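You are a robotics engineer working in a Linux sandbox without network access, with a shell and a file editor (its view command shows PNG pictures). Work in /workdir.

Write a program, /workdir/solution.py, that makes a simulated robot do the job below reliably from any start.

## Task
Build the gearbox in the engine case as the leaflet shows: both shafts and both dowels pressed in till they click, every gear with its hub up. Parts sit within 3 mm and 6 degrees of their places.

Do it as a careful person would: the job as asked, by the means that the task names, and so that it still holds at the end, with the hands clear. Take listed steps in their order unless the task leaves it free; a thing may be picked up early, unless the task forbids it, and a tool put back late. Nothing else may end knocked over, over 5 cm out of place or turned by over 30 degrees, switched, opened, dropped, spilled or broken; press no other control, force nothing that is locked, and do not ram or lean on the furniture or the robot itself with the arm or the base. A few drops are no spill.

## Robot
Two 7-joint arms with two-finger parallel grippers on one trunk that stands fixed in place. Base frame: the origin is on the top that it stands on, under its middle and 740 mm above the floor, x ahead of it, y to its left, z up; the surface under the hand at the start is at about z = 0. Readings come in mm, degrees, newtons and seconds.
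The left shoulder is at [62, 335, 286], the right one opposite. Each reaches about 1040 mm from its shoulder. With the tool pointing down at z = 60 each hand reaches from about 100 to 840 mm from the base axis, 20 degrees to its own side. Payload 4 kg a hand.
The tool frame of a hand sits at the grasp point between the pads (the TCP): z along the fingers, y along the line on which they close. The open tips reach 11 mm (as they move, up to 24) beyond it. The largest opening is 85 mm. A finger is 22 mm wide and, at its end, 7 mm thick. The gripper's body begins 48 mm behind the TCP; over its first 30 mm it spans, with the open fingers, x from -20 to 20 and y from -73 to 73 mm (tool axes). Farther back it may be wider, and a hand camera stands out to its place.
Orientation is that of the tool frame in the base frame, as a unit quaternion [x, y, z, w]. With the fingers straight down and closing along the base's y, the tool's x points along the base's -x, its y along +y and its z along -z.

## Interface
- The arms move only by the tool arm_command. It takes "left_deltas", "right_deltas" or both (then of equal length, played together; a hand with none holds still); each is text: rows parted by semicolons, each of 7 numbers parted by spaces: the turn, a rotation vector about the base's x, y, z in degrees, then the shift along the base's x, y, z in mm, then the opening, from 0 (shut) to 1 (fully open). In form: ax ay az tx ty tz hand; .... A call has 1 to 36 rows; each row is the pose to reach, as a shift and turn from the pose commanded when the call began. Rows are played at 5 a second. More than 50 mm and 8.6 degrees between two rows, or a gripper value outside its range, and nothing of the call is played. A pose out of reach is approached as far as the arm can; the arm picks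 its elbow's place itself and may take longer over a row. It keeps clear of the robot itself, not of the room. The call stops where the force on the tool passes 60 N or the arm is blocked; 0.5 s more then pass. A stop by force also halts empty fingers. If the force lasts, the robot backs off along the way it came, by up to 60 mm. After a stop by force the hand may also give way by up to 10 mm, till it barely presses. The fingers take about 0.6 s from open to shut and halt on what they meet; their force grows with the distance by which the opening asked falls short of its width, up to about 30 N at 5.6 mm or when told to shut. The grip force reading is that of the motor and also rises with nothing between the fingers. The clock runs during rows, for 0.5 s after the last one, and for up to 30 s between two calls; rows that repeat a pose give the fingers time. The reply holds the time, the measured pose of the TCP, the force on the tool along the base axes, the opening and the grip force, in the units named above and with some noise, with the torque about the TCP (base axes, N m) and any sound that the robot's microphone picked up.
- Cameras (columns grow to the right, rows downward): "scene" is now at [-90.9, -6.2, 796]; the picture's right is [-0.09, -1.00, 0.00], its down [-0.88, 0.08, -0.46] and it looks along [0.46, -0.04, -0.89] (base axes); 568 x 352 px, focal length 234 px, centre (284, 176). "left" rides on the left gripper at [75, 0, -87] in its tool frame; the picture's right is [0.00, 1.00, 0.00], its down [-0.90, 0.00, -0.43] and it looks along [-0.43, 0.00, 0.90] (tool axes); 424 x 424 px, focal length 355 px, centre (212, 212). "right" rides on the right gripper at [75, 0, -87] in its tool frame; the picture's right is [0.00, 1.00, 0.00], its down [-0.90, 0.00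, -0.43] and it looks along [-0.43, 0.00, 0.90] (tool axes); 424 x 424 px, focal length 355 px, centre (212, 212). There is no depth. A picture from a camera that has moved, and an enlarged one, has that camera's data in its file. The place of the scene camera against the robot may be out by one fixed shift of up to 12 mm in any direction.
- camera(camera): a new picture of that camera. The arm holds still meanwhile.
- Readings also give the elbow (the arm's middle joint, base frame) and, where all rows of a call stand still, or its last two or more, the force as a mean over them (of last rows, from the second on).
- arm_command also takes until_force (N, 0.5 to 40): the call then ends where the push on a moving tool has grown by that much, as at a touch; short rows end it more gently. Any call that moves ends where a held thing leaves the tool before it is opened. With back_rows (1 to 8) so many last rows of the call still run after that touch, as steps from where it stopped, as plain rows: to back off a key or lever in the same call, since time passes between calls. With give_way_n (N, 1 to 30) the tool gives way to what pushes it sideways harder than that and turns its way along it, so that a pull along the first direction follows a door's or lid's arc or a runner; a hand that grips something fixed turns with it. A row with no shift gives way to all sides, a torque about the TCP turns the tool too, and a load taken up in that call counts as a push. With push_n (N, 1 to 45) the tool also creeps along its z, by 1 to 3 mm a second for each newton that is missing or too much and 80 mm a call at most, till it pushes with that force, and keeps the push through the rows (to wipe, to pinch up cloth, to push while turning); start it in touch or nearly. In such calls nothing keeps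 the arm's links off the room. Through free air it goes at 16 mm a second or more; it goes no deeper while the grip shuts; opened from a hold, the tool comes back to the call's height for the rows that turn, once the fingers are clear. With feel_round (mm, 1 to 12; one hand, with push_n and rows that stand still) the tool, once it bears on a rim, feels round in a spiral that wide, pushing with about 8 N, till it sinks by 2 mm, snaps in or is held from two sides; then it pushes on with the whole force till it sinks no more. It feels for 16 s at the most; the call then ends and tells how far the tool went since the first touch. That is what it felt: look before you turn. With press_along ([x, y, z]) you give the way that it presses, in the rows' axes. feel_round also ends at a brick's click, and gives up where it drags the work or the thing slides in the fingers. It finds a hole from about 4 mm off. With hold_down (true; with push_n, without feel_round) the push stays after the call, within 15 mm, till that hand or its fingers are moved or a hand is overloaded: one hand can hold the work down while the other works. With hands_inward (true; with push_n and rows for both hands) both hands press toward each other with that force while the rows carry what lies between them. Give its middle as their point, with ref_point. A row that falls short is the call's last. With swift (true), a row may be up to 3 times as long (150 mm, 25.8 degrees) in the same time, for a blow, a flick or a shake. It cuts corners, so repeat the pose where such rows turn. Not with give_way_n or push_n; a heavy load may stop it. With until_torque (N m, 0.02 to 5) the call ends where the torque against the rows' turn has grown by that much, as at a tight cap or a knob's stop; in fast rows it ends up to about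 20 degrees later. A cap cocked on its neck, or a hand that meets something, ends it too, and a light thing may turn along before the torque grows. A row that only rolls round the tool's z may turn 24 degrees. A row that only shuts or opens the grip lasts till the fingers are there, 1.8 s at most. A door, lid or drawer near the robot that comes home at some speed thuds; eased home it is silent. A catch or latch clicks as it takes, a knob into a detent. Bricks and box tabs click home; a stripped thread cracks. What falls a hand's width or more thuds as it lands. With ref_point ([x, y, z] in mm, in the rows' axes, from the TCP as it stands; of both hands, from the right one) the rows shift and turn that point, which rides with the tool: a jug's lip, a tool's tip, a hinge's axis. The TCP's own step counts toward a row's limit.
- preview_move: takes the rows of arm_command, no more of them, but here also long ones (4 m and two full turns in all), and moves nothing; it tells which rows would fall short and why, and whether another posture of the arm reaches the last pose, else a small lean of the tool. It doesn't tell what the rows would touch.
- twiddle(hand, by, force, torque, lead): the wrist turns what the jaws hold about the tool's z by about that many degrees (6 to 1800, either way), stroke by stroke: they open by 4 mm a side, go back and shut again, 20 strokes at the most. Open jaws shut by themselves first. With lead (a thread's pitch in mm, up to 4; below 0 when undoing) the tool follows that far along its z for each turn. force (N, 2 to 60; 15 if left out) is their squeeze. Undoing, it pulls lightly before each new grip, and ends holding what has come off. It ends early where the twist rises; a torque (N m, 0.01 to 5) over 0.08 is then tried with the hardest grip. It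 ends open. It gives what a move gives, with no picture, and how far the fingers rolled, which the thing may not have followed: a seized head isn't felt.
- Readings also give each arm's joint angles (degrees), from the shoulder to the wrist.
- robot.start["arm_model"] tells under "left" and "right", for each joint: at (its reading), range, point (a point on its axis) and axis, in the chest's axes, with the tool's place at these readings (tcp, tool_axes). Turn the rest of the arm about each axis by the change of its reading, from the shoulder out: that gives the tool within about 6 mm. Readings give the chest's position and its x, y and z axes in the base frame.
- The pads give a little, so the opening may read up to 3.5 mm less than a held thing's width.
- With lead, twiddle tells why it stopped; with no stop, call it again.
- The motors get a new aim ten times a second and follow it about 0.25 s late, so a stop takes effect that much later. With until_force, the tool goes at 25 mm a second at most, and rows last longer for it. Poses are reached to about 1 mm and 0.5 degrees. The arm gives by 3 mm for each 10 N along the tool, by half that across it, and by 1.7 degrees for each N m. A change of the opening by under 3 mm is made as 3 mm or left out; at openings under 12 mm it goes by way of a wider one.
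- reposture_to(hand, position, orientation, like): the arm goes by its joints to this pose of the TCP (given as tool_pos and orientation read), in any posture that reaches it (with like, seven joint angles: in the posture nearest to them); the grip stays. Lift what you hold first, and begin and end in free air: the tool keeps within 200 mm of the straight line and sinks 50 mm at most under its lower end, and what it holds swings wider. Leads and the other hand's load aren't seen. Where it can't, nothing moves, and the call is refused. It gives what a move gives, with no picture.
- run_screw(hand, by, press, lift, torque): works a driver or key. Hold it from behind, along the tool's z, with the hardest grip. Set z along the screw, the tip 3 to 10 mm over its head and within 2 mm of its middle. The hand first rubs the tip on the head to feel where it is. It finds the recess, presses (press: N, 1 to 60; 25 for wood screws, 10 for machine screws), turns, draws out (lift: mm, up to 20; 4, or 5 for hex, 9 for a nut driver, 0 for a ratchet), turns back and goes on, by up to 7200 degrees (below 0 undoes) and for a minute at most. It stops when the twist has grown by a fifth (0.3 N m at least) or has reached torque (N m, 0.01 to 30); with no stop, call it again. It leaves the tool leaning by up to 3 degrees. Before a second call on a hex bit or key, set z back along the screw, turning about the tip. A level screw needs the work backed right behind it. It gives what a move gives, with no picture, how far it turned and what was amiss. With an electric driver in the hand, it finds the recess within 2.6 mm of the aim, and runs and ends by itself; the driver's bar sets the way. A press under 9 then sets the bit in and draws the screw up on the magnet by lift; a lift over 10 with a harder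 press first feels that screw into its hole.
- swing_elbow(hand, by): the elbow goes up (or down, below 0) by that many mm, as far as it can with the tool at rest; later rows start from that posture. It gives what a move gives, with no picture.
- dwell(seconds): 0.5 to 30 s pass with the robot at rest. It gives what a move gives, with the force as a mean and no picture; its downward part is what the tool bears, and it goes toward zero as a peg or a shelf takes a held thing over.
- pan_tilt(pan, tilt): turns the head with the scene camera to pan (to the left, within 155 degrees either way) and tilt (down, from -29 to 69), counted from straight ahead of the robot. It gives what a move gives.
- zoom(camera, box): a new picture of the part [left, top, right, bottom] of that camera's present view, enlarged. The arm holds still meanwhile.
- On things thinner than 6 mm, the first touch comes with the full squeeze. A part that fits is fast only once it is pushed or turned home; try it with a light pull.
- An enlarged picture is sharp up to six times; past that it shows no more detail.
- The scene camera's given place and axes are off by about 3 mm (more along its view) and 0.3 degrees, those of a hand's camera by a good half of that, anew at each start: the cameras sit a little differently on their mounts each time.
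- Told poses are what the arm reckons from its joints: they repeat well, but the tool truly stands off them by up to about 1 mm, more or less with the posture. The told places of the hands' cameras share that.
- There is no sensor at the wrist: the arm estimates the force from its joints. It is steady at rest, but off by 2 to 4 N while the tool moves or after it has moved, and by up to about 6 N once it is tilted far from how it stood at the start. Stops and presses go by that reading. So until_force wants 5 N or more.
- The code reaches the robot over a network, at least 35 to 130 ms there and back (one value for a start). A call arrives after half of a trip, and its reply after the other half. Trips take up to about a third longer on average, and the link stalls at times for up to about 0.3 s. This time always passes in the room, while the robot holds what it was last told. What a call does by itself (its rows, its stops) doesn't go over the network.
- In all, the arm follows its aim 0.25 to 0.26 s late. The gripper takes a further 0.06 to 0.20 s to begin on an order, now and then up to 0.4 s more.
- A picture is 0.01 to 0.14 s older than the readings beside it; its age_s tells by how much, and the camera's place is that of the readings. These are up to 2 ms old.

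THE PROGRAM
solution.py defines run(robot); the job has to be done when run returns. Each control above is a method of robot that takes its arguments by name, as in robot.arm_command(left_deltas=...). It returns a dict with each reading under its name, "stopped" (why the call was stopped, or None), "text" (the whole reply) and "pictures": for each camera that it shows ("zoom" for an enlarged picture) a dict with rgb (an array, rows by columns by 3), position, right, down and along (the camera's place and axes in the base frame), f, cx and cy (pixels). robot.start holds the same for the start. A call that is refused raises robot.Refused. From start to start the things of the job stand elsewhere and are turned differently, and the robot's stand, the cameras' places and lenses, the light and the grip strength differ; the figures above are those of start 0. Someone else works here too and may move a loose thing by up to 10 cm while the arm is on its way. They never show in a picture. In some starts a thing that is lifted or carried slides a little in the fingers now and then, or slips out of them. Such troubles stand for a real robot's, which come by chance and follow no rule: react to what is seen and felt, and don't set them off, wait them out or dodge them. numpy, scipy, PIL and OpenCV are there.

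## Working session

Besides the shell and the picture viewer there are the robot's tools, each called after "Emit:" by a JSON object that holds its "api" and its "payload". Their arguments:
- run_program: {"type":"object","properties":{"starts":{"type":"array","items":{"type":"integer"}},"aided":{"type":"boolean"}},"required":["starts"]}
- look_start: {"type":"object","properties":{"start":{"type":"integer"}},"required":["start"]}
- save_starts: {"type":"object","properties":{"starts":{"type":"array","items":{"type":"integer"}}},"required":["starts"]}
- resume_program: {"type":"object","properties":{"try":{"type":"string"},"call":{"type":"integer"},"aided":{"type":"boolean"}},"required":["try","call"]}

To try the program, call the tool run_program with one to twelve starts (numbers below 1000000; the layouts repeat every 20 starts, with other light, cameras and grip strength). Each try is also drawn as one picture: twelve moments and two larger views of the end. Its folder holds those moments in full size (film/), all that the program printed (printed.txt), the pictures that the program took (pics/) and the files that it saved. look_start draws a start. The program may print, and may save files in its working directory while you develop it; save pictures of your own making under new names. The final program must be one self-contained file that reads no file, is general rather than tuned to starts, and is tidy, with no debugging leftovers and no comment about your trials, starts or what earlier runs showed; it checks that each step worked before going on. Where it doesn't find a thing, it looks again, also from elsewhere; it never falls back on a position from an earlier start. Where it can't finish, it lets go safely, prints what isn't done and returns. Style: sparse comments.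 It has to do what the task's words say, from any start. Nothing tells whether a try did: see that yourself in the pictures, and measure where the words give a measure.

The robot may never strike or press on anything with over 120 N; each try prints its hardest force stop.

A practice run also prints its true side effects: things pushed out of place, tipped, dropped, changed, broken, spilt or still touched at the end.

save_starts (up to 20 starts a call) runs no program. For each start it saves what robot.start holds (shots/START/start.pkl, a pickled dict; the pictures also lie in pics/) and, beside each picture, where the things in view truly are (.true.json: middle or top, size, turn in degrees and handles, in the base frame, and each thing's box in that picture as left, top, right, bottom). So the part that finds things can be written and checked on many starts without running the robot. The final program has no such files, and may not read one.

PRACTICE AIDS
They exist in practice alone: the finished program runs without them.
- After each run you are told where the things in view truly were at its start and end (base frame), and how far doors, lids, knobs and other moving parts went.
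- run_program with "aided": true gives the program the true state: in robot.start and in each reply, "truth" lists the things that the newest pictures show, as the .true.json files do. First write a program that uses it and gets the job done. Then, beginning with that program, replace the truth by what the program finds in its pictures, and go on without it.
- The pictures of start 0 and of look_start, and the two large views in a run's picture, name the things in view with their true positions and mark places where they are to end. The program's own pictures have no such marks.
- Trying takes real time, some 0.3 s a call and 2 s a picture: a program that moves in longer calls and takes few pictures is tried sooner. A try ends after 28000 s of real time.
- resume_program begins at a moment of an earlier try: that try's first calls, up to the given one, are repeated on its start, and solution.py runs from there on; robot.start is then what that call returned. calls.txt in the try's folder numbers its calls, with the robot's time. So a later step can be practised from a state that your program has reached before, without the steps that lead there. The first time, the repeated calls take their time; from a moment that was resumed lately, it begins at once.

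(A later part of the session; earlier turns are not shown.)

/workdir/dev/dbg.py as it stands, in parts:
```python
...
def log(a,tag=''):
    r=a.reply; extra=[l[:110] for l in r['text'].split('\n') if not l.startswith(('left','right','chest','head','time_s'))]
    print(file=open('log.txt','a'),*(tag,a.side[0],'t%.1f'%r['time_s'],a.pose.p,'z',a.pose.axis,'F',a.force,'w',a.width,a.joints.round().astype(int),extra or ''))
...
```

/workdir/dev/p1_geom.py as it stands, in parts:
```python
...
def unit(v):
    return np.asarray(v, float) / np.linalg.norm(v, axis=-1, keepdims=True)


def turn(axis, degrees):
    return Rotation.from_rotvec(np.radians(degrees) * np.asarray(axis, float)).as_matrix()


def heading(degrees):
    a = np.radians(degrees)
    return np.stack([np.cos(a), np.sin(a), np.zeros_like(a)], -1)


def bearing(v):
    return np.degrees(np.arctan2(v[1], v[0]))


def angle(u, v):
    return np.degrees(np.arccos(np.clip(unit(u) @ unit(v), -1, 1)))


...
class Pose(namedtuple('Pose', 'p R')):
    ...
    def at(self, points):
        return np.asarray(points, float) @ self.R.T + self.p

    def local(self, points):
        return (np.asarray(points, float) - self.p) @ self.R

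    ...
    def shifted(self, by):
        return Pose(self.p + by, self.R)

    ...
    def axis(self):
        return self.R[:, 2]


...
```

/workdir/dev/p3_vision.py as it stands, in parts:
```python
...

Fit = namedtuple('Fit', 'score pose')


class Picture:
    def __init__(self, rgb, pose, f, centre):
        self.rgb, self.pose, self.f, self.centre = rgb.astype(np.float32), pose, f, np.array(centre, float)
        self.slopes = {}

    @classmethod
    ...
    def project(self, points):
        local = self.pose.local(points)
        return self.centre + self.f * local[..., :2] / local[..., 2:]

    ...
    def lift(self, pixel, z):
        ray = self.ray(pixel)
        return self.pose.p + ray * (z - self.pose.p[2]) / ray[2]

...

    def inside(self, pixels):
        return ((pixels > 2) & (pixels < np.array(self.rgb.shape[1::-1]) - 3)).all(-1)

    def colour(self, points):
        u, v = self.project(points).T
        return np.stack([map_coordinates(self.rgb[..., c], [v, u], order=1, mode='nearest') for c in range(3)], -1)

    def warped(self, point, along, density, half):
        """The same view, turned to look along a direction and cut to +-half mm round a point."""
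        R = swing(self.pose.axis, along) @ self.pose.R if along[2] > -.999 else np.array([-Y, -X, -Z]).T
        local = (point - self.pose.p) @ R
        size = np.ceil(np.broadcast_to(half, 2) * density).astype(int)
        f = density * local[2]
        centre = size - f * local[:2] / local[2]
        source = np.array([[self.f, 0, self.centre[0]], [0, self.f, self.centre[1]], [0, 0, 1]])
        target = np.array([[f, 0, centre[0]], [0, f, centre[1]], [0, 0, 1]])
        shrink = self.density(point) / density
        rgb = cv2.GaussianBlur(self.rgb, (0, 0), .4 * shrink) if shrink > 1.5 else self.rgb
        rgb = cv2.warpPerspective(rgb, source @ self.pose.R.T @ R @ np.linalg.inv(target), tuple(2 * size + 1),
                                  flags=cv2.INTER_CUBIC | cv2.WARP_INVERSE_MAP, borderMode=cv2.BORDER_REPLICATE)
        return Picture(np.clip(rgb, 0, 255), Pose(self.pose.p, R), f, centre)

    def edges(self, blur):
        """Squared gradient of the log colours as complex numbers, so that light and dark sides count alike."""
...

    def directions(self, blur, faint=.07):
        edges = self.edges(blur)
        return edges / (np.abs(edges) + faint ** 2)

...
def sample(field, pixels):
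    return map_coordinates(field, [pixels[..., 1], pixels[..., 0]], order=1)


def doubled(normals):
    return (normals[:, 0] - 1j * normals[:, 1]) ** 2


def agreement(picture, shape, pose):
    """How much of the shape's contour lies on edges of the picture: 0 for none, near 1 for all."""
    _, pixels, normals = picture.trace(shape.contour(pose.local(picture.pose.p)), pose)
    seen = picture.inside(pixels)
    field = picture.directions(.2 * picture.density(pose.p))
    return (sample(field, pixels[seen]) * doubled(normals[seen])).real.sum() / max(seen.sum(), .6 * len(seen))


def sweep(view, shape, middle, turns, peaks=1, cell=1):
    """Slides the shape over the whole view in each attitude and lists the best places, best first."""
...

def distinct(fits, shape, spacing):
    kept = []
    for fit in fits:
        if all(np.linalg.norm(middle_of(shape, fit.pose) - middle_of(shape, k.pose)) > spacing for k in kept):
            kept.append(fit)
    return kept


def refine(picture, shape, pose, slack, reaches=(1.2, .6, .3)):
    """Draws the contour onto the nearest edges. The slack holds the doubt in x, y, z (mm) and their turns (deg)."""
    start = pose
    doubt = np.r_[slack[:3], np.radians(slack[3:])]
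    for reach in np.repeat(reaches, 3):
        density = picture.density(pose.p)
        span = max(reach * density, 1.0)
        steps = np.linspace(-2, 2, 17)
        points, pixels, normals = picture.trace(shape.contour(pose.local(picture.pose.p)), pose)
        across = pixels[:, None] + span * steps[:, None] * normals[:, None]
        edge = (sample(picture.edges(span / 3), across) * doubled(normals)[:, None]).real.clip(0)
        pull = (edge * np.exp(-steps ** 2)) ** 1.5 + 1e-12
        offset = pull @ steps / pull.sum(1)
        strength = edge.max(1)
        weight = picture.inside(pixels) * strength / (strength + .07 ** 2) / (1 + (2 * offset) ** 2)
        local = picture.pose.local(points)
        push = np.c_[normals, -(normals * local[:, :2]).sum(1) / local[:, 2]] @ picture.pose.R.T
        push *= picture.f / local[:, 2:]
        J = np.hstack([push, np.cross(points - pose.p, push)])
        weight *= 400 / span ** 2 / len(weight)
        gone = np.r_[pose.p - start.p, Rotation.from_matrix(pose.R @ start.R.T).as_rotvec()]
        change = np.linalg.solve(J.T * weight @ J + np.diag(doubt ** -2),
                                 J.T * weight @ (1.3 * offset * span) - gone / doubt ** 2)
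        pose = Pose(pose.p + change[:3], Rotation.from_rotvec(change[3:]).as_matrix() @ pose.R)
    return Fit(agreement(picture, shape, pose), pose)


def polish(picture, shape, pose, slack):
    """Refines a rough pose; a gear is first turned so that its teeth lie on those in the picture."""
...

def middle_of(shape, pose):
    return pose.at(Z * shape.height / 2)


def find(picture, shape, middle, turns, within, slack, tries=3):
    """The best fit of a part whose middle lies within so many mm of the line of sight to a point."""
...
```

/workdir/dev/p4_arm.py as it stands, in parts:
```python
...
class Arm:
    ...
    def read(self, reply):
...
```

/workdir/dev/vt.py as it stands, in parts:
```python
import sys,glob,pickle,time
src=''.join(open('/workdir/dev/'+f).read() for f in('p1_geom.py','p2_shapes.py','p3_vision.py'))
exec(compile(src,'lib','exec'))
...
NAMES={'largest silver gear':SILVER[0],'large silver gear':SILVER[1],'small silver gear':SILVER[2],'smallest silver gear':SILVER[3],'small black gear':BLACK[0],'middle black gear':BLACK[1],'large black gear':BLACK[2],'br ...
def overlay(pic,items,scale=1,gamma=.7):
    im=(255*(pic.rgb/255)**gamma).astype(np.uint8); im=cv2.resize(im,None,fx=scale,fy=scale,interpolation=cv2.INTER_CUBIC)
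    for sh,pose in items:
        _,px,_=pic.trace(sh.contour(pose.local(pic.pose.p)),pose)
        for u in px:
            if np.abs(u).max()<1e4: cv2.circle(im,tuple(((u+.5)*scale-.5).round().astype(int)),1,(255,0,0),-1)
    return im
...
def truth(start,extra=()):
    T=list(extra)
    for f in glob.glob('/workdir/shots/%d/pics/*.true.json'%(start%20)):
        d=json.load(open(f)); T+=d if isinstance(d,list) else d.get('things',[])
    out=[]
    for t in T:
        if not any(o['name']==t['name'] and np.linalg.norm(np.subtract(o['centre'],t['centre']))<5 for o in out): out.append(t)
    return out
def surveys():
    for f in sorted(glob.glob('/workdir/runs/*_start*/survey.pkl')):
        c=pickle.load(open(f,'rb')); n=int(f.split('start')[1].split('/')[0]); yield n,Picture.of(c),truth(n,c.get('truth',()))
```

View /tmp/m.png

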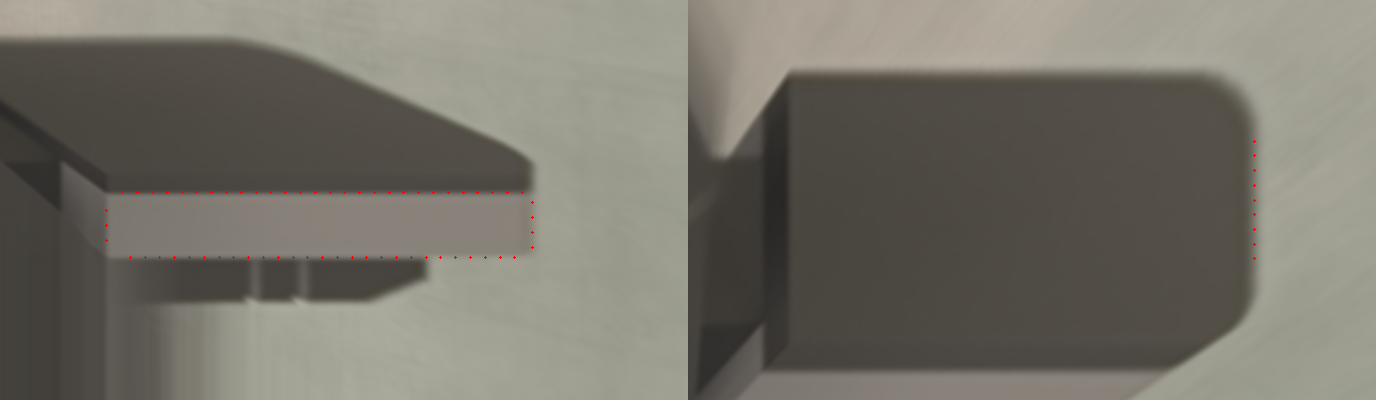

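```bash
cd /workdir; cat > dev/p2_shapes.py <<'E'


# ---------------------------------------------------------------- shapes
# A contour is an array of rows: a point on an edge, then the direction of that edge.

def ring(radius, z, centre=(0, 0), count=48, facing=None):
    out = heading(np.arange(count) * 360 / count)
    if facing is not None:
        out = out[out @ facing > 0]
    return np.hstack([out * radius + [*centre, z], np.cross(Z, out)])


def strokes(corners, spacing):
    rows = []
    for a, b in zip(corners[:-1], corners[1:]):
        a, b = np.array(a, float), np.array(b, float)
        count = int(np.linalg.norm(b - a) / spacing) + 1
        rows += [np.r_[a + (b - a) * (k + .5) / count, unit(b - a)] for k in range(count)]
    return np.array(rows)


def sides(radius, low, high, eye, spacing=1.0):
    """The two lines along which a cylinder round the z axis stands out when seen from the eye."""
    away = np.degrees(np.arccos(min(radius / max(np.hypot(*eye[:2]), 1e-6), 1)))
    z = np.arange(low + spacing / 2, high, spacing)[:, None] * Z
    points = np.vstack([z + radius * heading(bearing(eye) + s * away) for s in (-1, 1)])
    return np.hstack([points, np.tile(Z, (len(points), 1))])


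def cylinder(radius, *levels, centre=(0, 0), count=24):
    return np.vstack([ring(radius, z, centre, count)[:, :3] for z in levels])


def block(x, y, z, spacing=1e4):
    """Points on the faces of a box; by default just its corners."""
    grid = np.stack(np.meshgrid(*(np.linspace(a, b, int((b - a) / spacing) + 2) for a, b in (x, y, z))), -1)
    face = np.ones(grid.shape[:3], bool)
    face[1:-1, 1:-1, 1:-1] = False
    return grid[face]


def tilts(step, most):
    rings = [(t, d) for t in np.arange(step, most + 1, step)
             for d in np.linspace(0, 360, round(6.3 * t / step), endpoint=False)]
    return [np.eye(3)] + [turn(heading(d), t) for t, d in rings]


def lying(step, span):
    return [turn(Z, a) @ turn(Y, 90) for a in range(0, span, step)]


class Shape:
    """Lengths are in mm. A part's origin is the middle of its foot and its z axis runs up through it."""
    spins = (0,)
    two_way = False

    def sketch(self, eye):
        return self.contour(eye)

    def middle(self, pose):
        return pose.at(Z * self.height / 2)


class Gear(Shape):
    height, face, module = 16.0, 10.0, 1.775
    grip_level = 1.0

    def __init__(self, teeth, finish):
        self.finish = finish
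        pitch = teeth * self.module / 2
        self.radius, self.width = pitch + 1.65, 2 * pitch - 1.2
        self.spins = np.arange(10) * 36 / teeth
        flank = [(-2.2, .33), (0, .25), (1.65, .10)]
        tooth = strokes([(pitch + r) * heading(s * w * 360 / teeth) for s in (-1, 1) for r, w in flank[::-s]], 1.3)
        self.teeth = np.vstack([(tooth.reshape(-1, 3) @ turn(Z, k * 360 / teeth).T).reshape(-1, 6)
                                for k in range(teeth)])
        self.band = ring(pitch, 0, count=144)
        self.band[:, 3:] = unit(self.band[:, :3])
        self.hub = np.vstack([ring(9.15, self.height, count=72), ring(12, self.height, count=48)])
        self.bore = ring(8.9, 0, count=120)
        self.hull = np.vstack([cylinder(pitch, 0, self.face), cylinder(12.4, self.height)])
        self.skin = cylinder(10.6, self.height)

    def outline(self, rim, eye):
        if eye[2] < 0:
            return np.vstack([rim, self.bore])
        rim = rim + [0, 0, self.face, 0, 0, 0]
        sight = rim[:, :3] + (eye - rim[:, :3]) * (self.height - self.face) / max(eye[2] - self.face, 1)
        return np.vstack([rim[np.hypot(*sight[:, :2].T) > 12.6], self.hub])

    def contour(self, eye):
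        return self.outline(self.teeth, eye)

    def sketch(self, eye):
        return self.outline(self.band, eye)

    def attitudes(self, fine):
        hub_up = tilts(9, 45) if fine else tilts(13, 26)
        return [hub_up, [R @ turn(X, 180) for R in (tilts(10, 30) if fine else tilts(20, 20))]]


class Tube(Shape):
    two_way = True

    def __init__(self, radius, bore, height, chamfer, finish, grip_level):
        self.radius, self.bore, self.height, self.chamfer = radius, bore, height, chamfer
        self.width, self.finish, self.grip_level = 2 * radius, finish, grip_level
        self.hull = cylinder(radius, 0, height)
        self.skin = cylinder((radius + bore) / 2, height) if height < 2 * radius else cylinder(2, 6, 11, 16)

    def contour(self, eye):
        r, h, c = self.radius, self.height, self.chamfer
        near, far = (h, 0) if eye[2] > h / 2 else (0, h)
        toward = eye * [1, 1, 0]
        steep = abs(eye[2] - h / 2) / np.linalg.norm(eye - h / 2 * Z)
        rows = [sides(r, c, h - c, eye, .7)[:None if steep < .9 else 0]]
        if steep > .25:
            rows += [ring(self.bore, near), ring(r - c, near)]
        else:
            rows += [ring(r - c, near, facing=toward)]
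        if steep < .97:
            inset = min(c * (1 - steep) * 1.5, c)
            rows += [ring(r - inset, far + np.sign(near - far) * (c - inset), facing=toward)]
        return np.vstack(rows)

    def attitudes(self, fine):
        lean = 0 if self.height > self.width else 45 if fine else 30
        return [tilts(9 if fine else 15, lean), lying(10 if fine else 15, 180)]


class Shaft(Shape):
    height, radius, width = 110.0, 8.2, 16.4
    grip_level = 44.0

    def __init__(self, collar, step, finish):
        self.collar, self.step, self.finish = collar, step, finish
        self.hull = np.vstack([cylinder(self.radius, 0, 40, 75, self.height, count=12), cylinder(10, collar)])
        self.skin = cylinder(2, 45, 55, 65)

    def contour(self, eye):
        toward = unit(eye * [1, 1, 0] + 1e-6)
        rows = [sides(self.radius, self.collar + 5, self.step - 2, eye, 1.5),
                sides(6, self.step + 6, self.height - 2, eye),
                ring(10, self.collar, facing=toward), ring(self.radius, self.collar, facing=toward),
                ring(6.5, self.step, facing=toward)]
        return np.vstack(rows + [ring(4.5, self.height)] * int(eye[2] > self.height))

    def attitudes(self, fine):
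        return [[np.eye(3)], lying(4 if fine else 8, 360)]


class Outline(Shape):
    def __init__(self, *rows):
        self.rows = np.vstack(rows)
        self.height = self.rows[:, 2].max()

    def contour(self, eye):
        return self.rows


# The case: origin under the main bearing, x toward the counter bearing.
CASE_FLOOR, DECK, BOSS_TOP, FLANGE = 4.0, 18.5, 24.6, 26.0
CRANK_BEARING, MAIN_BEARING, COUNTER_BEARING = (-73.7, 0), (0, 0), (41.7, 0)
BOSSES = (-108.2, -34.2), (74.6, 42.4)
LUGS = (-73.7, 61.5), (-1.6, 60.2), (90.5, -6), (66.6, -61.2), (-11.6, -71), (-73.6, -63), (-133.9, 11.6)
CASE_WALL = np.array([(-132, 0), (-128, 23), (-115, 42), (-96, 54), (-74, 58), (67, 56), (83, 50), (89, 34), (89, -36),
                      (83, -52), (67, -58), (-12, -68), (-74, -60), (-96, -55), (-115, -43), (-128, -23), (-132, 0)])
CASE = Outline(*(ring(r, DECK, MAIN_BEARING) for r in (6.4, 8.8, 12.4, 17.7)),
               *(ring(r, DECK, COUNTER_BEARING) for r in (7.9, 10.3, 13.9, 19.2)),
               *(ring(r, DECK - 1.3, CRANK_BEARING, 64) for r in (11.2, 15.1, 22.3, 26.1, 31.3)),
               *(ring(r, BOSS_TOP, boss) for boss in BOSSES for r in (5.4, 9.8)),
               *(ring(7.2, FLANGE, lug, 32) for lug in LUGS))
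CASE_HULL = np.vstack([cylinder(8, 0, FLANGE, centre=corner, count=8) for corner in (*LUGS, *CASE_WALL)])

# The parts board, with its mat and the rack for the shafts: origin on the table under its middle.
BOARD_BLOCK = block((-350, 350), (-130, 130), (0, 12))
MAT_BLOCK = block((-130, 130), (-114, 66), (12, 14))
RACK_BLOCK = block((161, 279), (70, 110), (12, 30))
RACK_FLOOR = 16.0
BOARD = Outline(strokes([(-350, -130, 12), (350, -130, 12), (350, 130, 12), (-350, 130, 12), (-350, -130, 12)], 3))

# The leaflet leans back from its foot line, the x axis.
LEAFLET_SLOPE, LEAFLET_TOP = np.tan(np.radians(30)), 270
LEAFLET = Outline(strokes([(-210, 30, 52), (-210, 0, 0), (210, 0, 0), (210, 30, 52)], 3))

# The edges of the open fingers' pads as a hand camera sees them, in the tool frame.
PADS = Outline(*(strokes(np.array(edge) * [1, side, 1], .6) for side in (-1, 1) for edge in (
    [(10.55, 44.45, -25), (10.55, 44.45, 7.7)], [(10.55, 49.6, -25), (10.55, 49.6, 7.7)],
    [(10.55, 45, 8.2), (10.55, 49, 8.2)], [(10.55, 45, -25.85), (10.55, 49, -25.85)],
    [(-5, 42.6, 10.9), (5, 42.6, 10.9)])))

MAIN_SHAFT, COUNTERSHAFT = Shaft(32, 79, 'black'), Shaft(16, 94, 'silver')
SILVER = [Gear(teeth, 'silver') for teeth in (35, 30, 26, 22)]
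BLACK = [Gear(teeth, 'black') for teeth in (17, 21, 25)]
BUSH = Tube(11.9, 8.55, 11.0, .3, 'bronze', 1.0)
DOWEL = Tube(5.0, 3.2, 22.0, .9, 'silver', 14.0)
E
python3 - <<'E'
s=open('/workdir/dev/p3_vision.py').read()
s=s.replace("        self.slopes = {}\n","        self.mask = np.ones(rgb.shape[:2], np.float32)\n        self.slopes = {}\n")
s=s.replace('''    def inside(self, pixels):
        return ((pixels > 2) & (pixels < np.array(self.rgb.shape[1::-1]) - 3)).all(-1)
''','''    def hide(self, points):
        """Leaves the part of the picture that a convex body covers out of all matching."""
        ahead = points[self.pose.local(points)[:, 2] > 10]
        if len(ahead) > 2:
            cv2.fillConvexPoly(self.mask, cv2.convexHull(self.project(ahead).round().astype(np.int32)), 0)

    def shows(self, pixels):
        return sample(self.mask, pixels) > .99
''')
s=s.replace('''        rgb = cv2.warpPerspective(rgb, source @ self.pose.R.T @ R @ np.linalg.inv(target), tuple(2 * size + 1),
                                  flags=cv2.INTER_CUBIC | cv2.WARP_INVERSE_MAP, borderMode=cv2.BORDER_REPLICATE)
        return Picture(np.clip(rgb, 0, 255), Pose(self.pose.p, R), f, centre)
''','''        warp = source @ self.pose.R.T @ R @ np.linalg.inv(target), tuple(2 * size + 1)
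        rgb = cv2.warpPerspective(rgb, *warp, None, cv2.INTER_CUBIC | cv2.WARP_INVERSE_MAP, cv2.BORDER_REPLICATE)
        view = Picture(np.clip(rgb, 0, 255), Pose(self.pose.p, R), f, centre)
        view.mask = cv2.warpPerspective(self.mask, *warp, None, cv2.INTER_NEAREST | cv2.WARP_INVERSE_MAP)
        return view
''')
s=s.replace("return edges / (np.abs(edges) + faint ** 2)","return edges * self.mask / (np.abs(edges) + faint ** 2)")
s=s.replace("picture.inside(pixels)","picture.shows(pixels)")
s=s.replace('''    field = picture.directions(.2 * picture.density(pose.p))
    return (sample(field, pixels[seen]) * doubled(normals[seen])).real.sum() / max(seen.sum(), .6 * len(seen))''','''    edges = sample(picture.edges(.2 * picture.density(pose.p)), pixels[seen])
    along = (edges * doubled(normals[seen])).real / (np.abs(edges) + FAINT ** 2)
    return along.sum() / max(seen.sum(), shape.least_seen * len(seen))''')
s=s.replace("def directions(self, blur, faint=.07):","def directions(self, blur):").replace("faint ** 2","FAINT ** 2").replace("(strength + .07 ** 2)","(strength + FAINT ** 2)")
s=s.replace("Fit = namedtuple('Fit', 'score pose')\n","Fit = namedtuple('Fit', 'score pose')\nFAINT = .07\n")
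a=s.index('def distinct'); b=s.index('def refine(')
s=s[:a]+'''def distinct(fits, shape, spacing):
    kept = []
    for fit in fits:
        if all(np.linalg.norm(shape.middle(fit.pose) - shape.middle(k.pose)) > spacing for k in kept):
            kept.append(fit)
    return kept


'''+s[b:]
a=s.index('def middle_of')
s=s[:a]+'''def find(picture, shape, middle, within, slack, attitudes=None):
    """The best fit of a part whose middle lies within so many mm of the line of sight to a point."""
    density = min(picture.density(middle), 2.0)
    view = picture.warped(middle, unit(middle - picture.pose.p), density,
                          np.hypot(shape.radius, shape.height / 2) * 1.15 + within)
    rough = [fit for turns in attitudes or shape.attitudes(fine=True) for fit in sweep(view, shape, middle, turns)[:2]]
    return max((polish(picture, shape, fit.pose, slack) for fit in rough), key=lambda fit: fit.score)
'''
open('/workdir/dev/p3_vision.py','w').write(s)
s=open('/workdir/dev/p2_shapes.py').read()
s=s.replace("    two_way = False\n","    two_way = False\n    least_seen = .6\n").replace('''class Outline(Shape):
''','''class Outline(Shape):
    least_seen = .25

''')
open('/workdir/dev/p2_shapes.py','w').write(s)
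E
cat > /tmp/a7.py <<'E'
exec(open('/workdir/dev/vt.py').read())
import collections; C=collections.defaultdict(list)
L={n:[t for t in truth(n) if 'leaflet' in t['name']] for n in range(20)}
for n,pic,T in surveys():
    mid=np.array([330,0,6.])
    b=sweep(pic.warped(mid,-Z,.5,(600,300)),BOARD,mid,[turn(Z,a) for a in np.arange(-96,-83,1.)])[0]
    b=refine(pic,BOARD,b.pose,[15,15,15,.3,.3,2],(8,4,2,1))
    tc=[np.array(t['centre']) for t in T if t['name']=='left engine case'][0]
    off=b.pose.p-[tc[0]+29,tc[1],0]; pic.pose=pic.pose.shifted(-off); board=b.pose.shifted(-off)
    case=Pose(np.array([tc[0]+5.2,tc[1]-22,14]),board.R)
    mid=board.at([0,190,26]); v=pic.warped(mid,-Z,.7,(370,100))
    l=sweep(v,LEAFLET,mid,[board.R@turn(Z,a) for a in np.arange(-8,8.1,.5)])[0]; l=refine(pic,LEAFLET,l.pose,[5,5,.1,.1,.1,2],(3,2,1))
    tl=L[n%20]
    print(n,'leaflet %.2f'%l.score,l.pose.p,'%.1f'%bearing(l.pose.R[:,0]),tl and (l.pose.local(tl[0]['centre']),tl[0]['yaw'],tl[0]['size']))
    lg=lambda pts:np.log(np.median(pic.colour(pts),0)+12)
    ref=lg(case.at(block((0,70),(25,45),(4,4.1),5))); med=np.log(np.median(pic.rgb,(0,1))+12).mean()
    def add(k,c): d=c-ref; C[k].append([d[0]-d[2],d[1]-(d[0]+d[2])/2,d.mean(),c.mean()-med])
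    add('ref',ref); C['refabs'].append([ref[0]-ref[2],ref[1]-(ref[0]+ref[2])/2,ref.mean(),0])
    add('board',lg(board.at(block((-300,-150),(-100,100),(12,12.1),10)))); add('mat',lg(board.at(block((100,125),(-110,-90),(14,14.1),5)))); add('table',lg(board.at(block((-300,300),(-200,-180),(0,.1),10))))
    for t in T:
        sh=NAMES.get(t['name'])
        if sh:
            pose=Pose(np.array(t['centre'])-Z*sh.height/2,np.eye(3))
            if isinstance(sh,Gear) or sh is BUSH: pose=find(pic,sh,np.array(t['centre']),4,[8,8,1,10,10,10]).pose
            add(sh.finish+type(sh).__name__,lg(pose.at(sh.skin) if sh is not DOWEL else np.array(t['centre'])+cylinder(1,0)+0*cylinder(3,0)))
for k,v in C.items(): v=np.array(v); print('%-12s'%k,np.percentile(v,[0,10,50,90,100],axis=0).T.round(2).tolist())
E
python3 /tmp/a7.py
```

```text
20 leaflet 0.89 [532.19 -39.26   0.93] -90.0 (array([  0.01,  93.04, 131.91]), -90.0, [420.0, 193.0, 265.0])
21 leaflet 0.88 [525.74 -30.29  -0.02] -89.5 (array([  1.84,  91.82, 133.32]), -90.0, [420.0, 193.0, 265.0])
22 leaflet 0.90 [523.57   9.25   0.41] -90.6 (array([  1.39,  92.34, 132.67]), -91.0, [420.0, 193.0, 265.0])
23 leaflet 0.86 [472.11 -90.95   0.75] -90.0 (array([  0.36,  93.  , 132.17]), -90.0, [420.0, 193.0, 265.0])
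24 leaflet 0.88 [529.03  -0.35   0.32] -87.7 (array([ -1.43,  91.91, 132.79]), -87.0, [420.0, 193.0, 265.0])
25 leaflet 0.87 [464.81  27.15   0.56] -94.0 (array([ -0.18,  93.39, 132.45]), -94.0, [420.0, 193.0, 265.0])
26 leaflet 0.87 [482.84  45.11   0.38] -88.2 (array([  0.73,  92.04, 132.72]), -88.0, [420.0, 193.0, 265.0])
27 leaflet 0.88 [468.15 -62.03   0.37] -87.5 (array([  1.69,  92.72, 132.74]), -88.0, [420.0, 193.0, 265.0])
28 leaflet 0.87 [472.5  113.91   0.58] -93.2 (array([  0.56,  93.68, 132.42]), -93.0, [420.0, 193.0, 265.0])
29 leaflet 0.88 [520.21 -46.27   0.37] -89.1 (array([ -2.  ,  92.68, 132.73]), -89.0, [420.0, 193.0, 265.0])
30 leaflet 0.86 [532.33 112.6    0.42] -89.7 (array([  2.92,  92.53, 132.67]), -90.0, [420.0, 193.0, 265.0])
ref          [[0.0, 0.0, 0.0, 0.0, 0.0], [0.0, 0.0, 0.0, 0.0, 0.0], [0.0, 0.0, 0.0, 0.0, 0.0], [0.41, 0.42, 0.45, 0.5, 0.52]]
refabs       [[-0.08, -0.01, 0.15, 0.19, 0.25], [-0.01, -0.0, 0.01, 0.02, 0.03], [4.93, 4.95, 5.03, 5.18, 5.18], [0.0, 0.0, 0.0, 0.0, 0.0]]
board        [[0.27, 0.3, 0.34, 0.35, 0.36], [0.03, 0.04, 0.05, 0.06, 0.07], [-0.22, -0.21, -0.18, -0.09, -0.03], [0.25, 0.25, 0.28, 0.34, 0.41]]
mat          [[-0.04, -0.03, -0.0, 0.02, 0.04], [0.04, 0.04, 0.05, 0.05, 0.06], [-0.87, -0.81, -0.73, -0.65, -0.62], [-0.46, -0.38, -0.28, -0.19, -0.18]]
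table        [[-0.13, -0.12, -0.08, -0.05, -0.05], [0.12, 0.13, 0.13, 0.13, 0.13], [-0.6, -0.6, -0.54, -0.44, -0.42], [-0.18, -0.16, -0.07, -0.0, 0.02]]
silverGear   [[-0.19, -0.12, -0.06, 0.0, 0.09], [-0.02, -0.02, -0.01, -0.01, -0.0], [-0.49, -0.2, 0.12, 0.45, 0.52], [-0.01, 0.23, 0.56, 0.9, 0.98]]
blackGear    [[-0.04, -0.02, 0.01, 0.05, 0.09], [-0.02, -0.0, 0.0, 0.01, 0.02], [-1.4, -1.23, -0.98, -0.6, -0.49], [-0.98, -0.76, -0.53, -0.11, 0.0]]
bronzeTube   [[0.54, 0.61, 0.67, 0.73, 0.76], [0.12, 0.13, 0.14, 0.16, 0.16], [-0.75, -0.63, -0.32, -0.02, 0.07], [-0.27, -0.19, 0.15, 0.5, 0.51]]
blackShaft   [[0.02, 0.03, 0.1, 0.14, 0.16], [-0.01, -0.01, 0.01, 0.02, 0.02], [-1.32, -1.32, -1.29, -1.27, -1.27], [-0.87, -0.87, -0.84, -0.81, -0.8]]
silverShaft  [[0.11, 0.11, 0.17, 0.2, 0.21], [-0.01, -0.0, 0.01, 0.02, 0.02], [-0.5, -0.46, -0.45, -0.39, -0.37], [-0.05, -0.02, 0.02, 0.05, 0.06]]
silverTube   [[-0.18, -0.15, -0.05, 0.0, 0.05], [-0.02, -0.02, -0.01, -0.0, -0.0], [-0.55, -0.13, 0.07, 0.47, 0.5], [-0.09, 0.33, 0.5, 0.91, 1.0]]
```

```bash
cd /workdir; python3 - <<'E'
s=open('/workdir/dev/p2_shapes.py').read()
s=s.replace('''    def __init__(self, teeth, finish):
        self.finish = finish
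''','''    def __init__(self, teeth):
''').replace("        self.skin = cylinder(10.6, self.height)\n","")
s=s.replace("chamfer, finish, grip_level):","chamfer, grip_level):").replace("self.width, self.finish, self.grip_level = 2 * radius, finish, grip_level","self.width, self.grip_level = 2 * radius, grip_level")
s=s.replace("        self.skin = cylinder((radius + bore) / 2, height) if height < 2 * radius else cylinder(2, 6, 11, 16)\n","")
s=s.replace("def __init__(self, collar, step, finish):\n        self.collar, self.step, self.finish = collar, step, finish","def __init__(self, collar, step):\n        self.collar, self.step = collar, step").replace("        self.skin = cylinder(2, 45, 55, 65)\n","")
a=s.index('MAIN_SHAFT, COUNTERSHAFT =')
s=s[:a]+'''MAIN_SHAFT, COUNTERSHAFT = Shaft(32, 79), Shaft(16, 94)
SILVER = [Gear(teeth) for teeth in (35, 30, 26, 22)]
BLACK = [Gear(teeth) for teeth in (17, 21, 25)]
BUSH = Tube(11.9, 8.55, 11.0, .3, grip_level=1.0)
DOWEL = Tube(5.0, 3.2, 22.0, .9, grip_level=14.0)

# The leaflet's steps: each part, its seat in the case and the height of its foot there.
STEPS = [('black main shaft', MAIN_SHAFT, MAIN_BEARING, 6), ('silver countershaft', COUNTERSHAFT, COUNTER_BEARING, 6),
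         ('largest silver gear', SILVER[0], COUNTER_BEARING, 22),
         ('large silver gear', SILVER[1], COUNTER_BEARING, 38), ('small black gear', BLACK[0], MAIN_BEARING, 38),
         ('small silver gear', SILVER[2], COUNTER_BEARING, 54), ('middle black gear', BLACK[1], MAIN_BEARING, 54),
         ('smallest silver gear', SILVER[3], COUNTER_BEARING, 70), ('large black gear', BLACK[2], MAIN_BEARING, 70),
         ('bronze bush', BUSH, COUNTER_BEARING, 86),
         ('first dowel', DOWEL, BOSSES[0], 14), ('second dowel', DOWEL, BOSSES[1], 14)]
SHAFT_TOP = 116.0
'''
open('/workdir/dev/p2_shapes.py','w').write(s)
E
cat > dev/p5_bench.py <<'E'


# ---------------------------------------------------------------- the bench and what lies on it

class Part:
    def __init__(self, name, shape, place, level):
        self.name, self.shape = name, shape
        self.seat = Pose(np.r_[place, level].astype(float), np.eye(3))
        self.pose = None
        self.fitted = False
        self.pressed_in = isinstance(shape, Shaft) or shape is DOWEL
        self.entry = BOSS_TOP if shape is DOWEL else DECK if self.pressed_in else SHAFT_TOP


def tilt_of(pose):
    return angle(pose.axis, Z)


def covers(outline, pose, point, margin=0.0):
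    corners = cv2.convexHull(outline[:, :2].astype(np.float32))
    return cv2.pointPolygonTest(corners, tuple(pose.local(point)[:2].tolist()), True) > -margin


def tints(rgb):
    """Warmth, greenness and brightness of colours."""
    r, g, b = np.moveaxis(np.log(rgb + 12), -1, 0)
    return r - b, g - (r + b) / 2, (r + g + b) / 3


def looks_right(picture, shape, pose):
    """Tells the bush from the hubs and bearings, and one shaft from the other, by colour."""
    if shape is BUSH:
        return tints(np.median(picture.colour(pose.at(cylinder(10.2, shape.height))), 0))[0] > .35
    if isinstance(shape, Shaft):
        own, usual = np.median(picture.colour(pose.at(cylinder(2, 45, 55, 65))), 0), np.median(picture.rgb, (0, 1))
        return (tints(own)[2] < tints(usual)[2] - .5) == (shape is MAIN_SHAFT)
    return True


def steel_spots(view, middle, count):
    """Points at the height of the view's middle where small patches of bright bare steel show, best first."""
    warm, green, bright = tints(cv2.GaussianBlur(view.rgb, (0, 0), 1))
    table = green > np.percentile(green, 90) - .03
    steel = (np.clip((.07 - green) / .05, 0, 1) * np.clip((.3 - warm + np.median(warm[table])) / .12, 0, 1)
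             * np.clip((bright - np.median(bright[table])) / .25, 0, 1) * view.mask)
    density = view.density(middle)
    spots = cv2.GaussianBlur(steel, (0, 0), 3 * density) - 2 * cv2.GaussianBlur(steel, (0, 0), 14 * density)
    found = []
    for _ in range(count):
        _, best, _, place = cv2.minMaxLoc(spots)
        if best < .1:
            break
        found.append((best, view.lift(place, middle[2])))
        cv2.circle(spots, place, int(14 * density), -1, -1)
    return found


class Bench:
    def __init__(self):
        self.board = self.case = self.leaflet = None
        self.parts = [Part(*step) for step in STEPS]
        self.mistakes = []

    def loose(self):
        return [part for part in self.parts if not part.fitted]

    def pose_of(self, part):
        return self.case @ part.seat if part.fitted else part.pose

    def bodies(self, without=None):
        return [self.pose_of(part).at(part.shape.hull) for part in self.parts
                if part is not without and self.pose_of(part) is not None]

    def shift(self, by):
        self.board, self.case, self.leaflet = (pose.shifted(by) for pose in (self.board, self.case, self.leaflet))
        for part in self.parts:
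            part.pose = part.pose and part.pose.shifted(by)

    def ground(self, point):
        if covers(CASE_WALL, self.case, point):
            return self.case.p[2] + CASE_FLOOR
        return max([0] + [solid[:, 2].max() for solid in (BOARD_BLOCK, MAT_BLOCK, RACK_BLOCK)
                          if covers(solid, self.board, point)])

    def rested(self, shape, pose, eye, most=np.inf):
        """Slides a fitted pose along the line of sight till the part stands on what is under it."""
        middle, tilt = shape.middle(pose), tilt_of(pose)
        level = self.ground(middle)
        if isinstance(shape, Shaft):
            level = RACK_FLOOR if tilt < 20 and covers(RACK_BLOCK, self.board, pose.p) else min(level, 14)
        elif 9 < tilt % 90 < 75 and not covers(BOARD_BLOCK, self.board, middle, -shape.radius):
            level = 0
        gap = pose.at(shape.hull)[:, 2].min() - level
        return pose.shifted(-gap * (middle - eye) / (middle - eye)[2]) if abs(gap) < most else pose

    def find_board(self, picture):
        middle = np.array([330.0, 0, 6])
        view = picture.warped(middle, -Z, .5, (620, 320))
        rough = sweep(view, BOARD, middle, [turn(Z, a) for a in np.arange(-102, -77, 1.0)])[0]
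        return refine(picture, BOARD, rough.pose, [15, 15, 15, .3, .3, 2], (8, 4, 2, 1))

    def find_case(self, picture):
        middle = self.board.at([0, 0, 14 + CASE.height / 2])
        view = picture.warped(middle, -Z, 1, (330, 220))
        rough = sweep(view, CASE, middle, [self.board.R @ turn(Z, a) for a in range(-40, 41, 2)])[0]
        return refine(picture, CASE, rough.pose, [5, 5, .1, .05, .05, 2], (2, 1, .6))

    def find_leaflet(self, picture):
        middle = self.board.at([0, 210, LEAFLET.height / 2])
        view = picture.warped(middle, -Z, .7, (400, 130))
        rough = sweep(view, LEAFLET, middle, [self.board.R @ turn(Z, a) for a in np.arange(-15, 15.1, .5)])[0]
        return refine(picture, LEAFLET, rough.pose, [5, 5, .1, .1, .1, 2], (3, 2, 1))

    def mistaken(self, shape, point):
        return any(s is shape and np.linalg.norm((point - place)[:2]) < 12 for s, place in self.mistakes)

    def scan(self, picture, centre, half, wanted):
        """Looks for the wanted parts within half (along y, x) of a point and notes where they are."""
        picture.hide(self.leaflet.at(block((-215, 215), (-2, 0), (0, 1))) + [[0, 0, 0]] * 4
                     + [self.leaflet.R @ [0, LEAFLET_TOP * LEAFLET_SLOPE, LEAFLET_TOP]] * 4) if 0 else None
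E
python3 - <<'E'
s=open('/workdir/dev/p5_bench.py').read()
a=s.index('    def scan(')
s=s[:a]+'''    def scan(self, picture, centre, half, wanted):
        """Looks for the wanted parts within half (along y and x) of a point and notes where they are."""
        picture.hide(self.leaflet.at(LEAFLET_SHEET))
        for part in self.parts:
            if part not in wanted and self.pose_of(part) is not None:
                picture.hide(self.pose_of(part).at(part.shape.hull))
        missing = self.claim(picture, centre, half, [part for part in wanted if part.shape not in (BUSH, DOWEL)])
        missing += self.claim(picture, centre, half, [part for part in wanted if part.shape is BUSH])
        picture.hide(self.case.at(CASE_HULL))
        dowels = [part for part in wanted if part.shape is DOWEL]
        middle = np.r_[centre[:2], 14]
        found = []
        for strength, spot in steel_spots(picture.warped(middle, -Z, 1.3, half), middle, 6 * bool(dowels)):
            fit = find(picture, DOWEL, spot, 3, [3, 3, 1, 3, 3, 3])
            if fit.score > .3 and not self.mistaken(DOWEL, spot):
                found.append(Fit(strength * fit.score, self.rested(DOWEL, fit.pose, picture.pose.p)))
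        found = distinct(sorted(found, key=lambda fit: -fit.score), DOWEL, 9)
        for part, fit in zip(dowels, found):
            part.pose = fit.pose
        return missing + dowels[len(found):]

    def claim(self, picture, centre, half, wanted):
        """Gives each part the place that fits it best, the surest first; returns those left without one."""
        claims = []
        for part in wanted:
            shape = part.shape
            for turns in shape.attitudes(fine=False):
                middle = np.r_[centre[:2], 10 + np.ptp(shape.hull @ turns[0][2]) / 2]
                view = picture.warped(middle, -Z, 1.3, half)
                for rough in distinct(sweep(view, shape, middle, turns, peaks=6, cell=2), shape, 15)[:5]:
                    fit = find(picture, shape, shape.middle(rough.pose), 4, [4, 4, 3, 5, 5, 5])
                    pose = self.rested(shape, fit.pose, picture.pose.p)
                    if (fit.score > shape.convincing and looks_right(picture, shape, fit.pose)
                            and not self.mistaken(shape, shape.middle(pose))):
                        claims.append((fit.score, part, pose))
        missing, taken = list(wanted), []
        for _, part, pose in sorted(claims, key=lambda claim: -claim[0]):
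            middle = part.shape.middle(pose)
            if part in missing and all(np.linalg.norm((middle - other)[:2]) > 15 for other in taken):
                missing.remove(part)
                taken.append(middle)
                part.pose = pose
                picture.hide(pose.at(part.shape.hull * [1.15, 1.15, 1]))
        return missing
'''
open('/workdir/dev/p5_bench.py','w').write(s)
s=open('/workdir/dev/p2_shapes.py').read()
s=s.replace("    least_seen = .6\n","    least_seen, convincing = .6, .5\n")
s=s.replace("LEAFLET = Outline(","LEAFLET_SHEET = np.array([(x, z * LEAFLET_SLOPE - 2, z) for x in (-214, 214) for z in (0, LEAFLET_TOP)])\nLEAFLET = Outline(")
open('/workdir/dev/p2_shapes.py','w').write(s)
s=open('/workdir/dev/vt.py').read()
s=s.replace("for f in('p1_geom.py','p2_shapes.py','p3_vision.py')","for f in sorted(__import__('os').listdir('/workdir/dev')) if f[0]=='p' and f[1].isdigit()")
open('/workdir/dev/vt.py','w').write(s)
E
cat > /tmp/a8.py <<'E'
exec(open('/workdir/dev/vt.py').read())
for n,pic,T in surveys():
    if len(sys.argv)>1 and str(n) not in sys.argv: continue
    t0=time.time(); B=Bench(); b=B.find_board(pic)
    tc=[np.array(t['centre']) for t in T if t['name']=='left engine case'][0]
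    off=b.pose.p-[tc[0]+29,tc[1],0]; pic.pose=pic.pose.shifted(-off); B.board=b.pose.shifted(-off)
    B.case=B.find_case(pic).pose; B.leaflet=B.find_leaflet(pic).pose
    miss=B.scan(pic,B.board.p,(480,240),B.parts); s=''
    for p in B.parts:
        tr=[t for t in T if t['name']==(p.name if p.shape is not DOWEL else 'hollow dowel')]
        if p.pose is None: s+=' MISS:'+p.name; continue
        m=p.shape.middle(p.pose)
        if not tr: s+=' ?'; continue
        t=min(tr,key=lambda t:np.linalg.norm(m-t['centre'])); d=np.linalg.norm(m-t['centre']); dt=abs(tilt_of(p.pose)-t['tilt']); dt=min(dt,abs(180-tilt_of(p.pose)-t['tilt'])) if p.shape.two_way else dt
        s+=' %.0f'%d+('(t%.0f)'%dt if dt>6 else '')
    print(n,'%.0fs'%(time.time()-t0),s)
    if len(sys.argv)>1: Image.fromarray(overlay(pic,[(p.shape,p.pose) for p in B.parts if p.pose is not None],1,1)).save('/tmp/m.png')
E
python3 /tmp/a8.py
```

```text
20 26s  4 71(t89) 1 1 0 1 1 0 MISS:large black gear 2 2 0
21 28s  MISS:black main shaft 69(t85) 0 1 1 15 1 1 1 1 1 0
22 26s  MISS:black main shaft 172(t91) 1 2 1 0 257(t56) 1 1 1 4 436(t82)
23 28s  273(t90) 345(t91) 0 1 0 0 MISS:middle black gear 0 5(t156) 0 1 184(t86)
24 30s  2 70(t86) 3 3 1 2 3 2 1 3 1 8
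25 31s  MISS:black main shaft 70(t89) 4(t154) 1 1 1 MISS:middle black gear 3(t128) 3(t144) 1 1 1
26 28s  200(t94) 69(t87) 1 MISS:large silver gear MISS:small black gear 1 1 1 0 1 1 0
27 27s  6 398(t91) 1 1 1 1 MISS:middle black gear 1 1 16 0 1
28 26s  MISS:black main shaft 281(t86) 1 1 1 1 1 1 1 1 1 2
29 25s  1 71(t88) 0 1 0 0 1 1 5(t11) 1 15 3
30 24s  200(t92) 281(t89) 1 1 1 1 2(t6) 1 1 1 1 0
```

```bash
cd /workdir; python3 - <<'E'
s=open('/workdir/dev/p5_bench.py').read()
a=s.index("        missing = self.claim(picture, centre, half, [part for part in wanted if part.shape not in"); b=s.index("        picture.hide(self.case.at(CASE_HULL))")
s=s[:a]+'''        shafts = [part for part in wanted if isinstance(part.shape, Shaft)]
        shafts = self.claim(picture, shafts, lambda shape: self.board.at(RACK_HOLES) + Z * shape.height / 2)
        missing = []
        for group in ([p for p in wanted if isinstance(p.shape, Gear)], shafts, [p for p in wanted if p.shape is BUSH]):
            view = picture.warped(np.r_[centre[:2], 16], -Z, 1.3, half)
            missing += self.claim(picture, group, lambda shape: likely_places(view, shape, np.r_[centre[:2], 16]))
'''+s[b:]
a=s.index("    def claim("); b=s.index("        missing, taken = list(wanted), []")
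s=s[:a]+'''    def claim(self, picture, wanted, places):
        """Gives each part the place that fits it best, the surest first; returns those left without one."""
        claims = []
        for part in wanted:
            shape = part.shape
            for place in places(shape):
                fit = find(picture, shape, place, 5, [4, 4, 3, 5, 5, 5])
                pose = self.rested(shape, fit.pose, picture.pose.p)
                if (fit.score > shape.convincing and looks_right(picture, shape, fit.pose)
                        and not self.mistaken(shape, shape.middle(pose))):
                    claims.append((fit.score, part, pose))
                    if fit.score > .75:
                        break
'''+s[b:]
s=s.replace('''def steel_spots(''','''def likely_places(view, shape, middle):
    rough = sweep(view, shape, middle, shape.attitudes(fine=False)[0], peaks=10, cell=2)
    return [shape.middle(fit.pose) for fit in distinct(rough, shape, 12)[:8]]


def steel_spots(''')
open('/workdir/dev/p5_bench.py','w').write(s)
s=open('/workdir/dev/p2_shapes.py').read()
s=s.replace("RACK_FLOOR = 16.0\n","RACK_FLOOR = 16.0\nRACK_HOLES = (190, 90, RACK_FLOOR), (250, 90, RACK_FLOOR)\n")
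s=s.replace('''        hub_up = tilts(9, 45) if fine else tilts(13, 26)
        return [hub_up, [R @ turn(X, 180) for R in (tilts(10, 30) if fine else tilts(20, 20))]]''','''        return [tilts(9, 45), [R @ turn(X, 180) for R in tilts(10, 30)]] if fine else [tilts(13, 26)]''')
s=s.replace("return [[np.eye(3)], lying(4 if fine else 8, 360)]","return [[np.eye(3)], lying(4, 360)] if fine else [lying(6, 360)]")
open('/workdir/dev/p2_shapes.py','w').write(s)
E
cat > /tmp/a9.py <<'E'
exec(open('/workdir/dev/vt.py').read())
for n,pic,T in surveys():
    B=Bench(); b=B.find_board(pic)
    tc=[np.array(t['centre']) for t in T if t['name']=='left engine case'][0]
    off=b.pose.p-[tc[0]+29,tc[1],0]; pic.pose=pic.pose.shifted(-off); B.board=b.pose.shifted(-off)
    B.case=B.find_case(pic).pose; B.leaflet=B.find_leaflet(pic).pose; pic.hide(B.leaflet.at(LEAFLET_SHEET))
    mid=np.r_[B.board.p[:2],16]; view=pic.warped(mid,-Z,1.3,(480,240)); s=''
    for t in sorted(T,key=lambda t:t['name']):
        sh=NAMES.get(t['name']); c=np.array(t['centre'])
        if sh is None or sh is DOWEL: continue
        sc=[find(pic,sh,c,5,[4,4,3,5,5,5],[f]).score for f in sh.attitudes(True)]
        rk=[]
        if not isinstance(sh,Shaft):
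            for mode in (0,1):
                Gear.sketch=(lambda s,e:s.outline(s.band,e)) if mode==0 else (lambda s,e:s.band+[0,0,10,0,0,0])
                r=distinct(sweep(view,sh,mid,sh.attitudes(False)[0],10,2),sh,12); rk.append(([k for k,f in enumerate(r) if np.linalg.norm((sh.middle(f.pose)-c)[:2])<9]+[99])[0])
            Gear.sketch=lambda s,e:s.outline(s.band,e)
        s+=' %s %.0f/%.0f%s'%(''.join(w[0] for w in t['name'].split())+('t' if 'est' in t['name'] else ''),100*sc[0],100*sc[1],str(rk).replace(' ','') if rk else '')
    print(n,s)
E
python3 /tmp/a9.py
```

```text
20  bms 77/55 bb 95/75[0,0] lbg 69/49[5,99] lsg 82/52[0,1] lsgt 85/60[0,6] mbg 75/53[1,99] sc 80/38 sbg 71/49[3,99] ssg 68/50[1,99] ssgt 83/57[0,11]
21  bms 78/53 bb 94/74[0,0] lbg 74/52[1,16] lsg 81/52[0,2] lsgt 87/60[0,0] mbg 77/49[3,99] sc 68/40 sbg 76/48[2,99] ssg 83/48[0,3] ssgt 86/57[0,2]
22  bms 51/57 bb 89/60[3,3] lbg 74/60[0,16] lsg 76/43[2,99] lsgt 83/51[0,6] mbg 74/58[2,99] sc 68/32 sbg 63/44[2,99] ssg 71/50[1,99] ssgt 82/80[1,99]
23  bms 74/54 bb 90/64[2,2] lbg 62/64[6,99] lsg 75/43[3,99] lsgt 87/63[0,10] mbg 62/37[16,99] sc 67/42 sbg 74/49[0,99] ssg 84/56[0,10] ssgt 86/58[0,99]
24  bms 78/54 bb 95/74[0,0] lbg 69/68[2,99] lsg 79/53[0,1] lsgt 86/53[0,0] mbg 78/51[1,99] sc 74/39 sbg 69/46[2,99] ssg 80/49[0,5] ssgt 83/56[0,8]
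25  bms 78/54 bb 92/76[0,0] lbg 71/72[4,99] lsg 78/49[0,2] lsgt 90/91[0,0] mbg 58/42[23,99] sc 73/37 sbg 75/52[0,99] ssg 72/48[0,11] ssgt 86/87[0,2]
26  bms 77/55 bb 94/64[2,2] lbg 73/57[1,18] lsg 45/35[3,99] lsgt 86/49[0,0] mbg 75/55[1,99] sc 72/42 sbg 48/45[99,99] ssg 83/52[0,2] ssgt 88/86[1,12]
27  bms 74/56 bb 89/66[2,2] lbg 57/55[11,99] lsg 80/53[0,10] lsgt 86/86[0,18] mbg 58/39[18,99] sc 70/42 sbg 63/43[3,99] ssg 71/54[0,99] ssgt 84/59[0,8]
28  bms 77/54 bb 93/56[1,1] lbg 68/44[2,99] lsg 80/53[0,3] lsgt 87/83[0,4] mbg 69/52[1,99] sc 71/44 sbg 63/44[3,99] ssg 67/54[0,99] ssgt 84/59[0,3]
29  bms 74/53 bb 90/70[4,4] lbg 60/51[0,22] lsg 78/52[0,1] lsgt 88/87[0,1] mbg 78/54[2,25] sc 73/40 sbg 76/52[1,99] ssg 65/48[2,99] ssgt 86/63[1,1]
30  bms 68/60 bb 92/64[0,0] lbg 75/56[1,10] lsg 73/54[0,8] lsgt 57/48[2,27] mbg 66/57[2,25] sc 76/47 sbg 74/50[1,99] ssg 80/52[0,4] ssgt 87/57[0,3]
```

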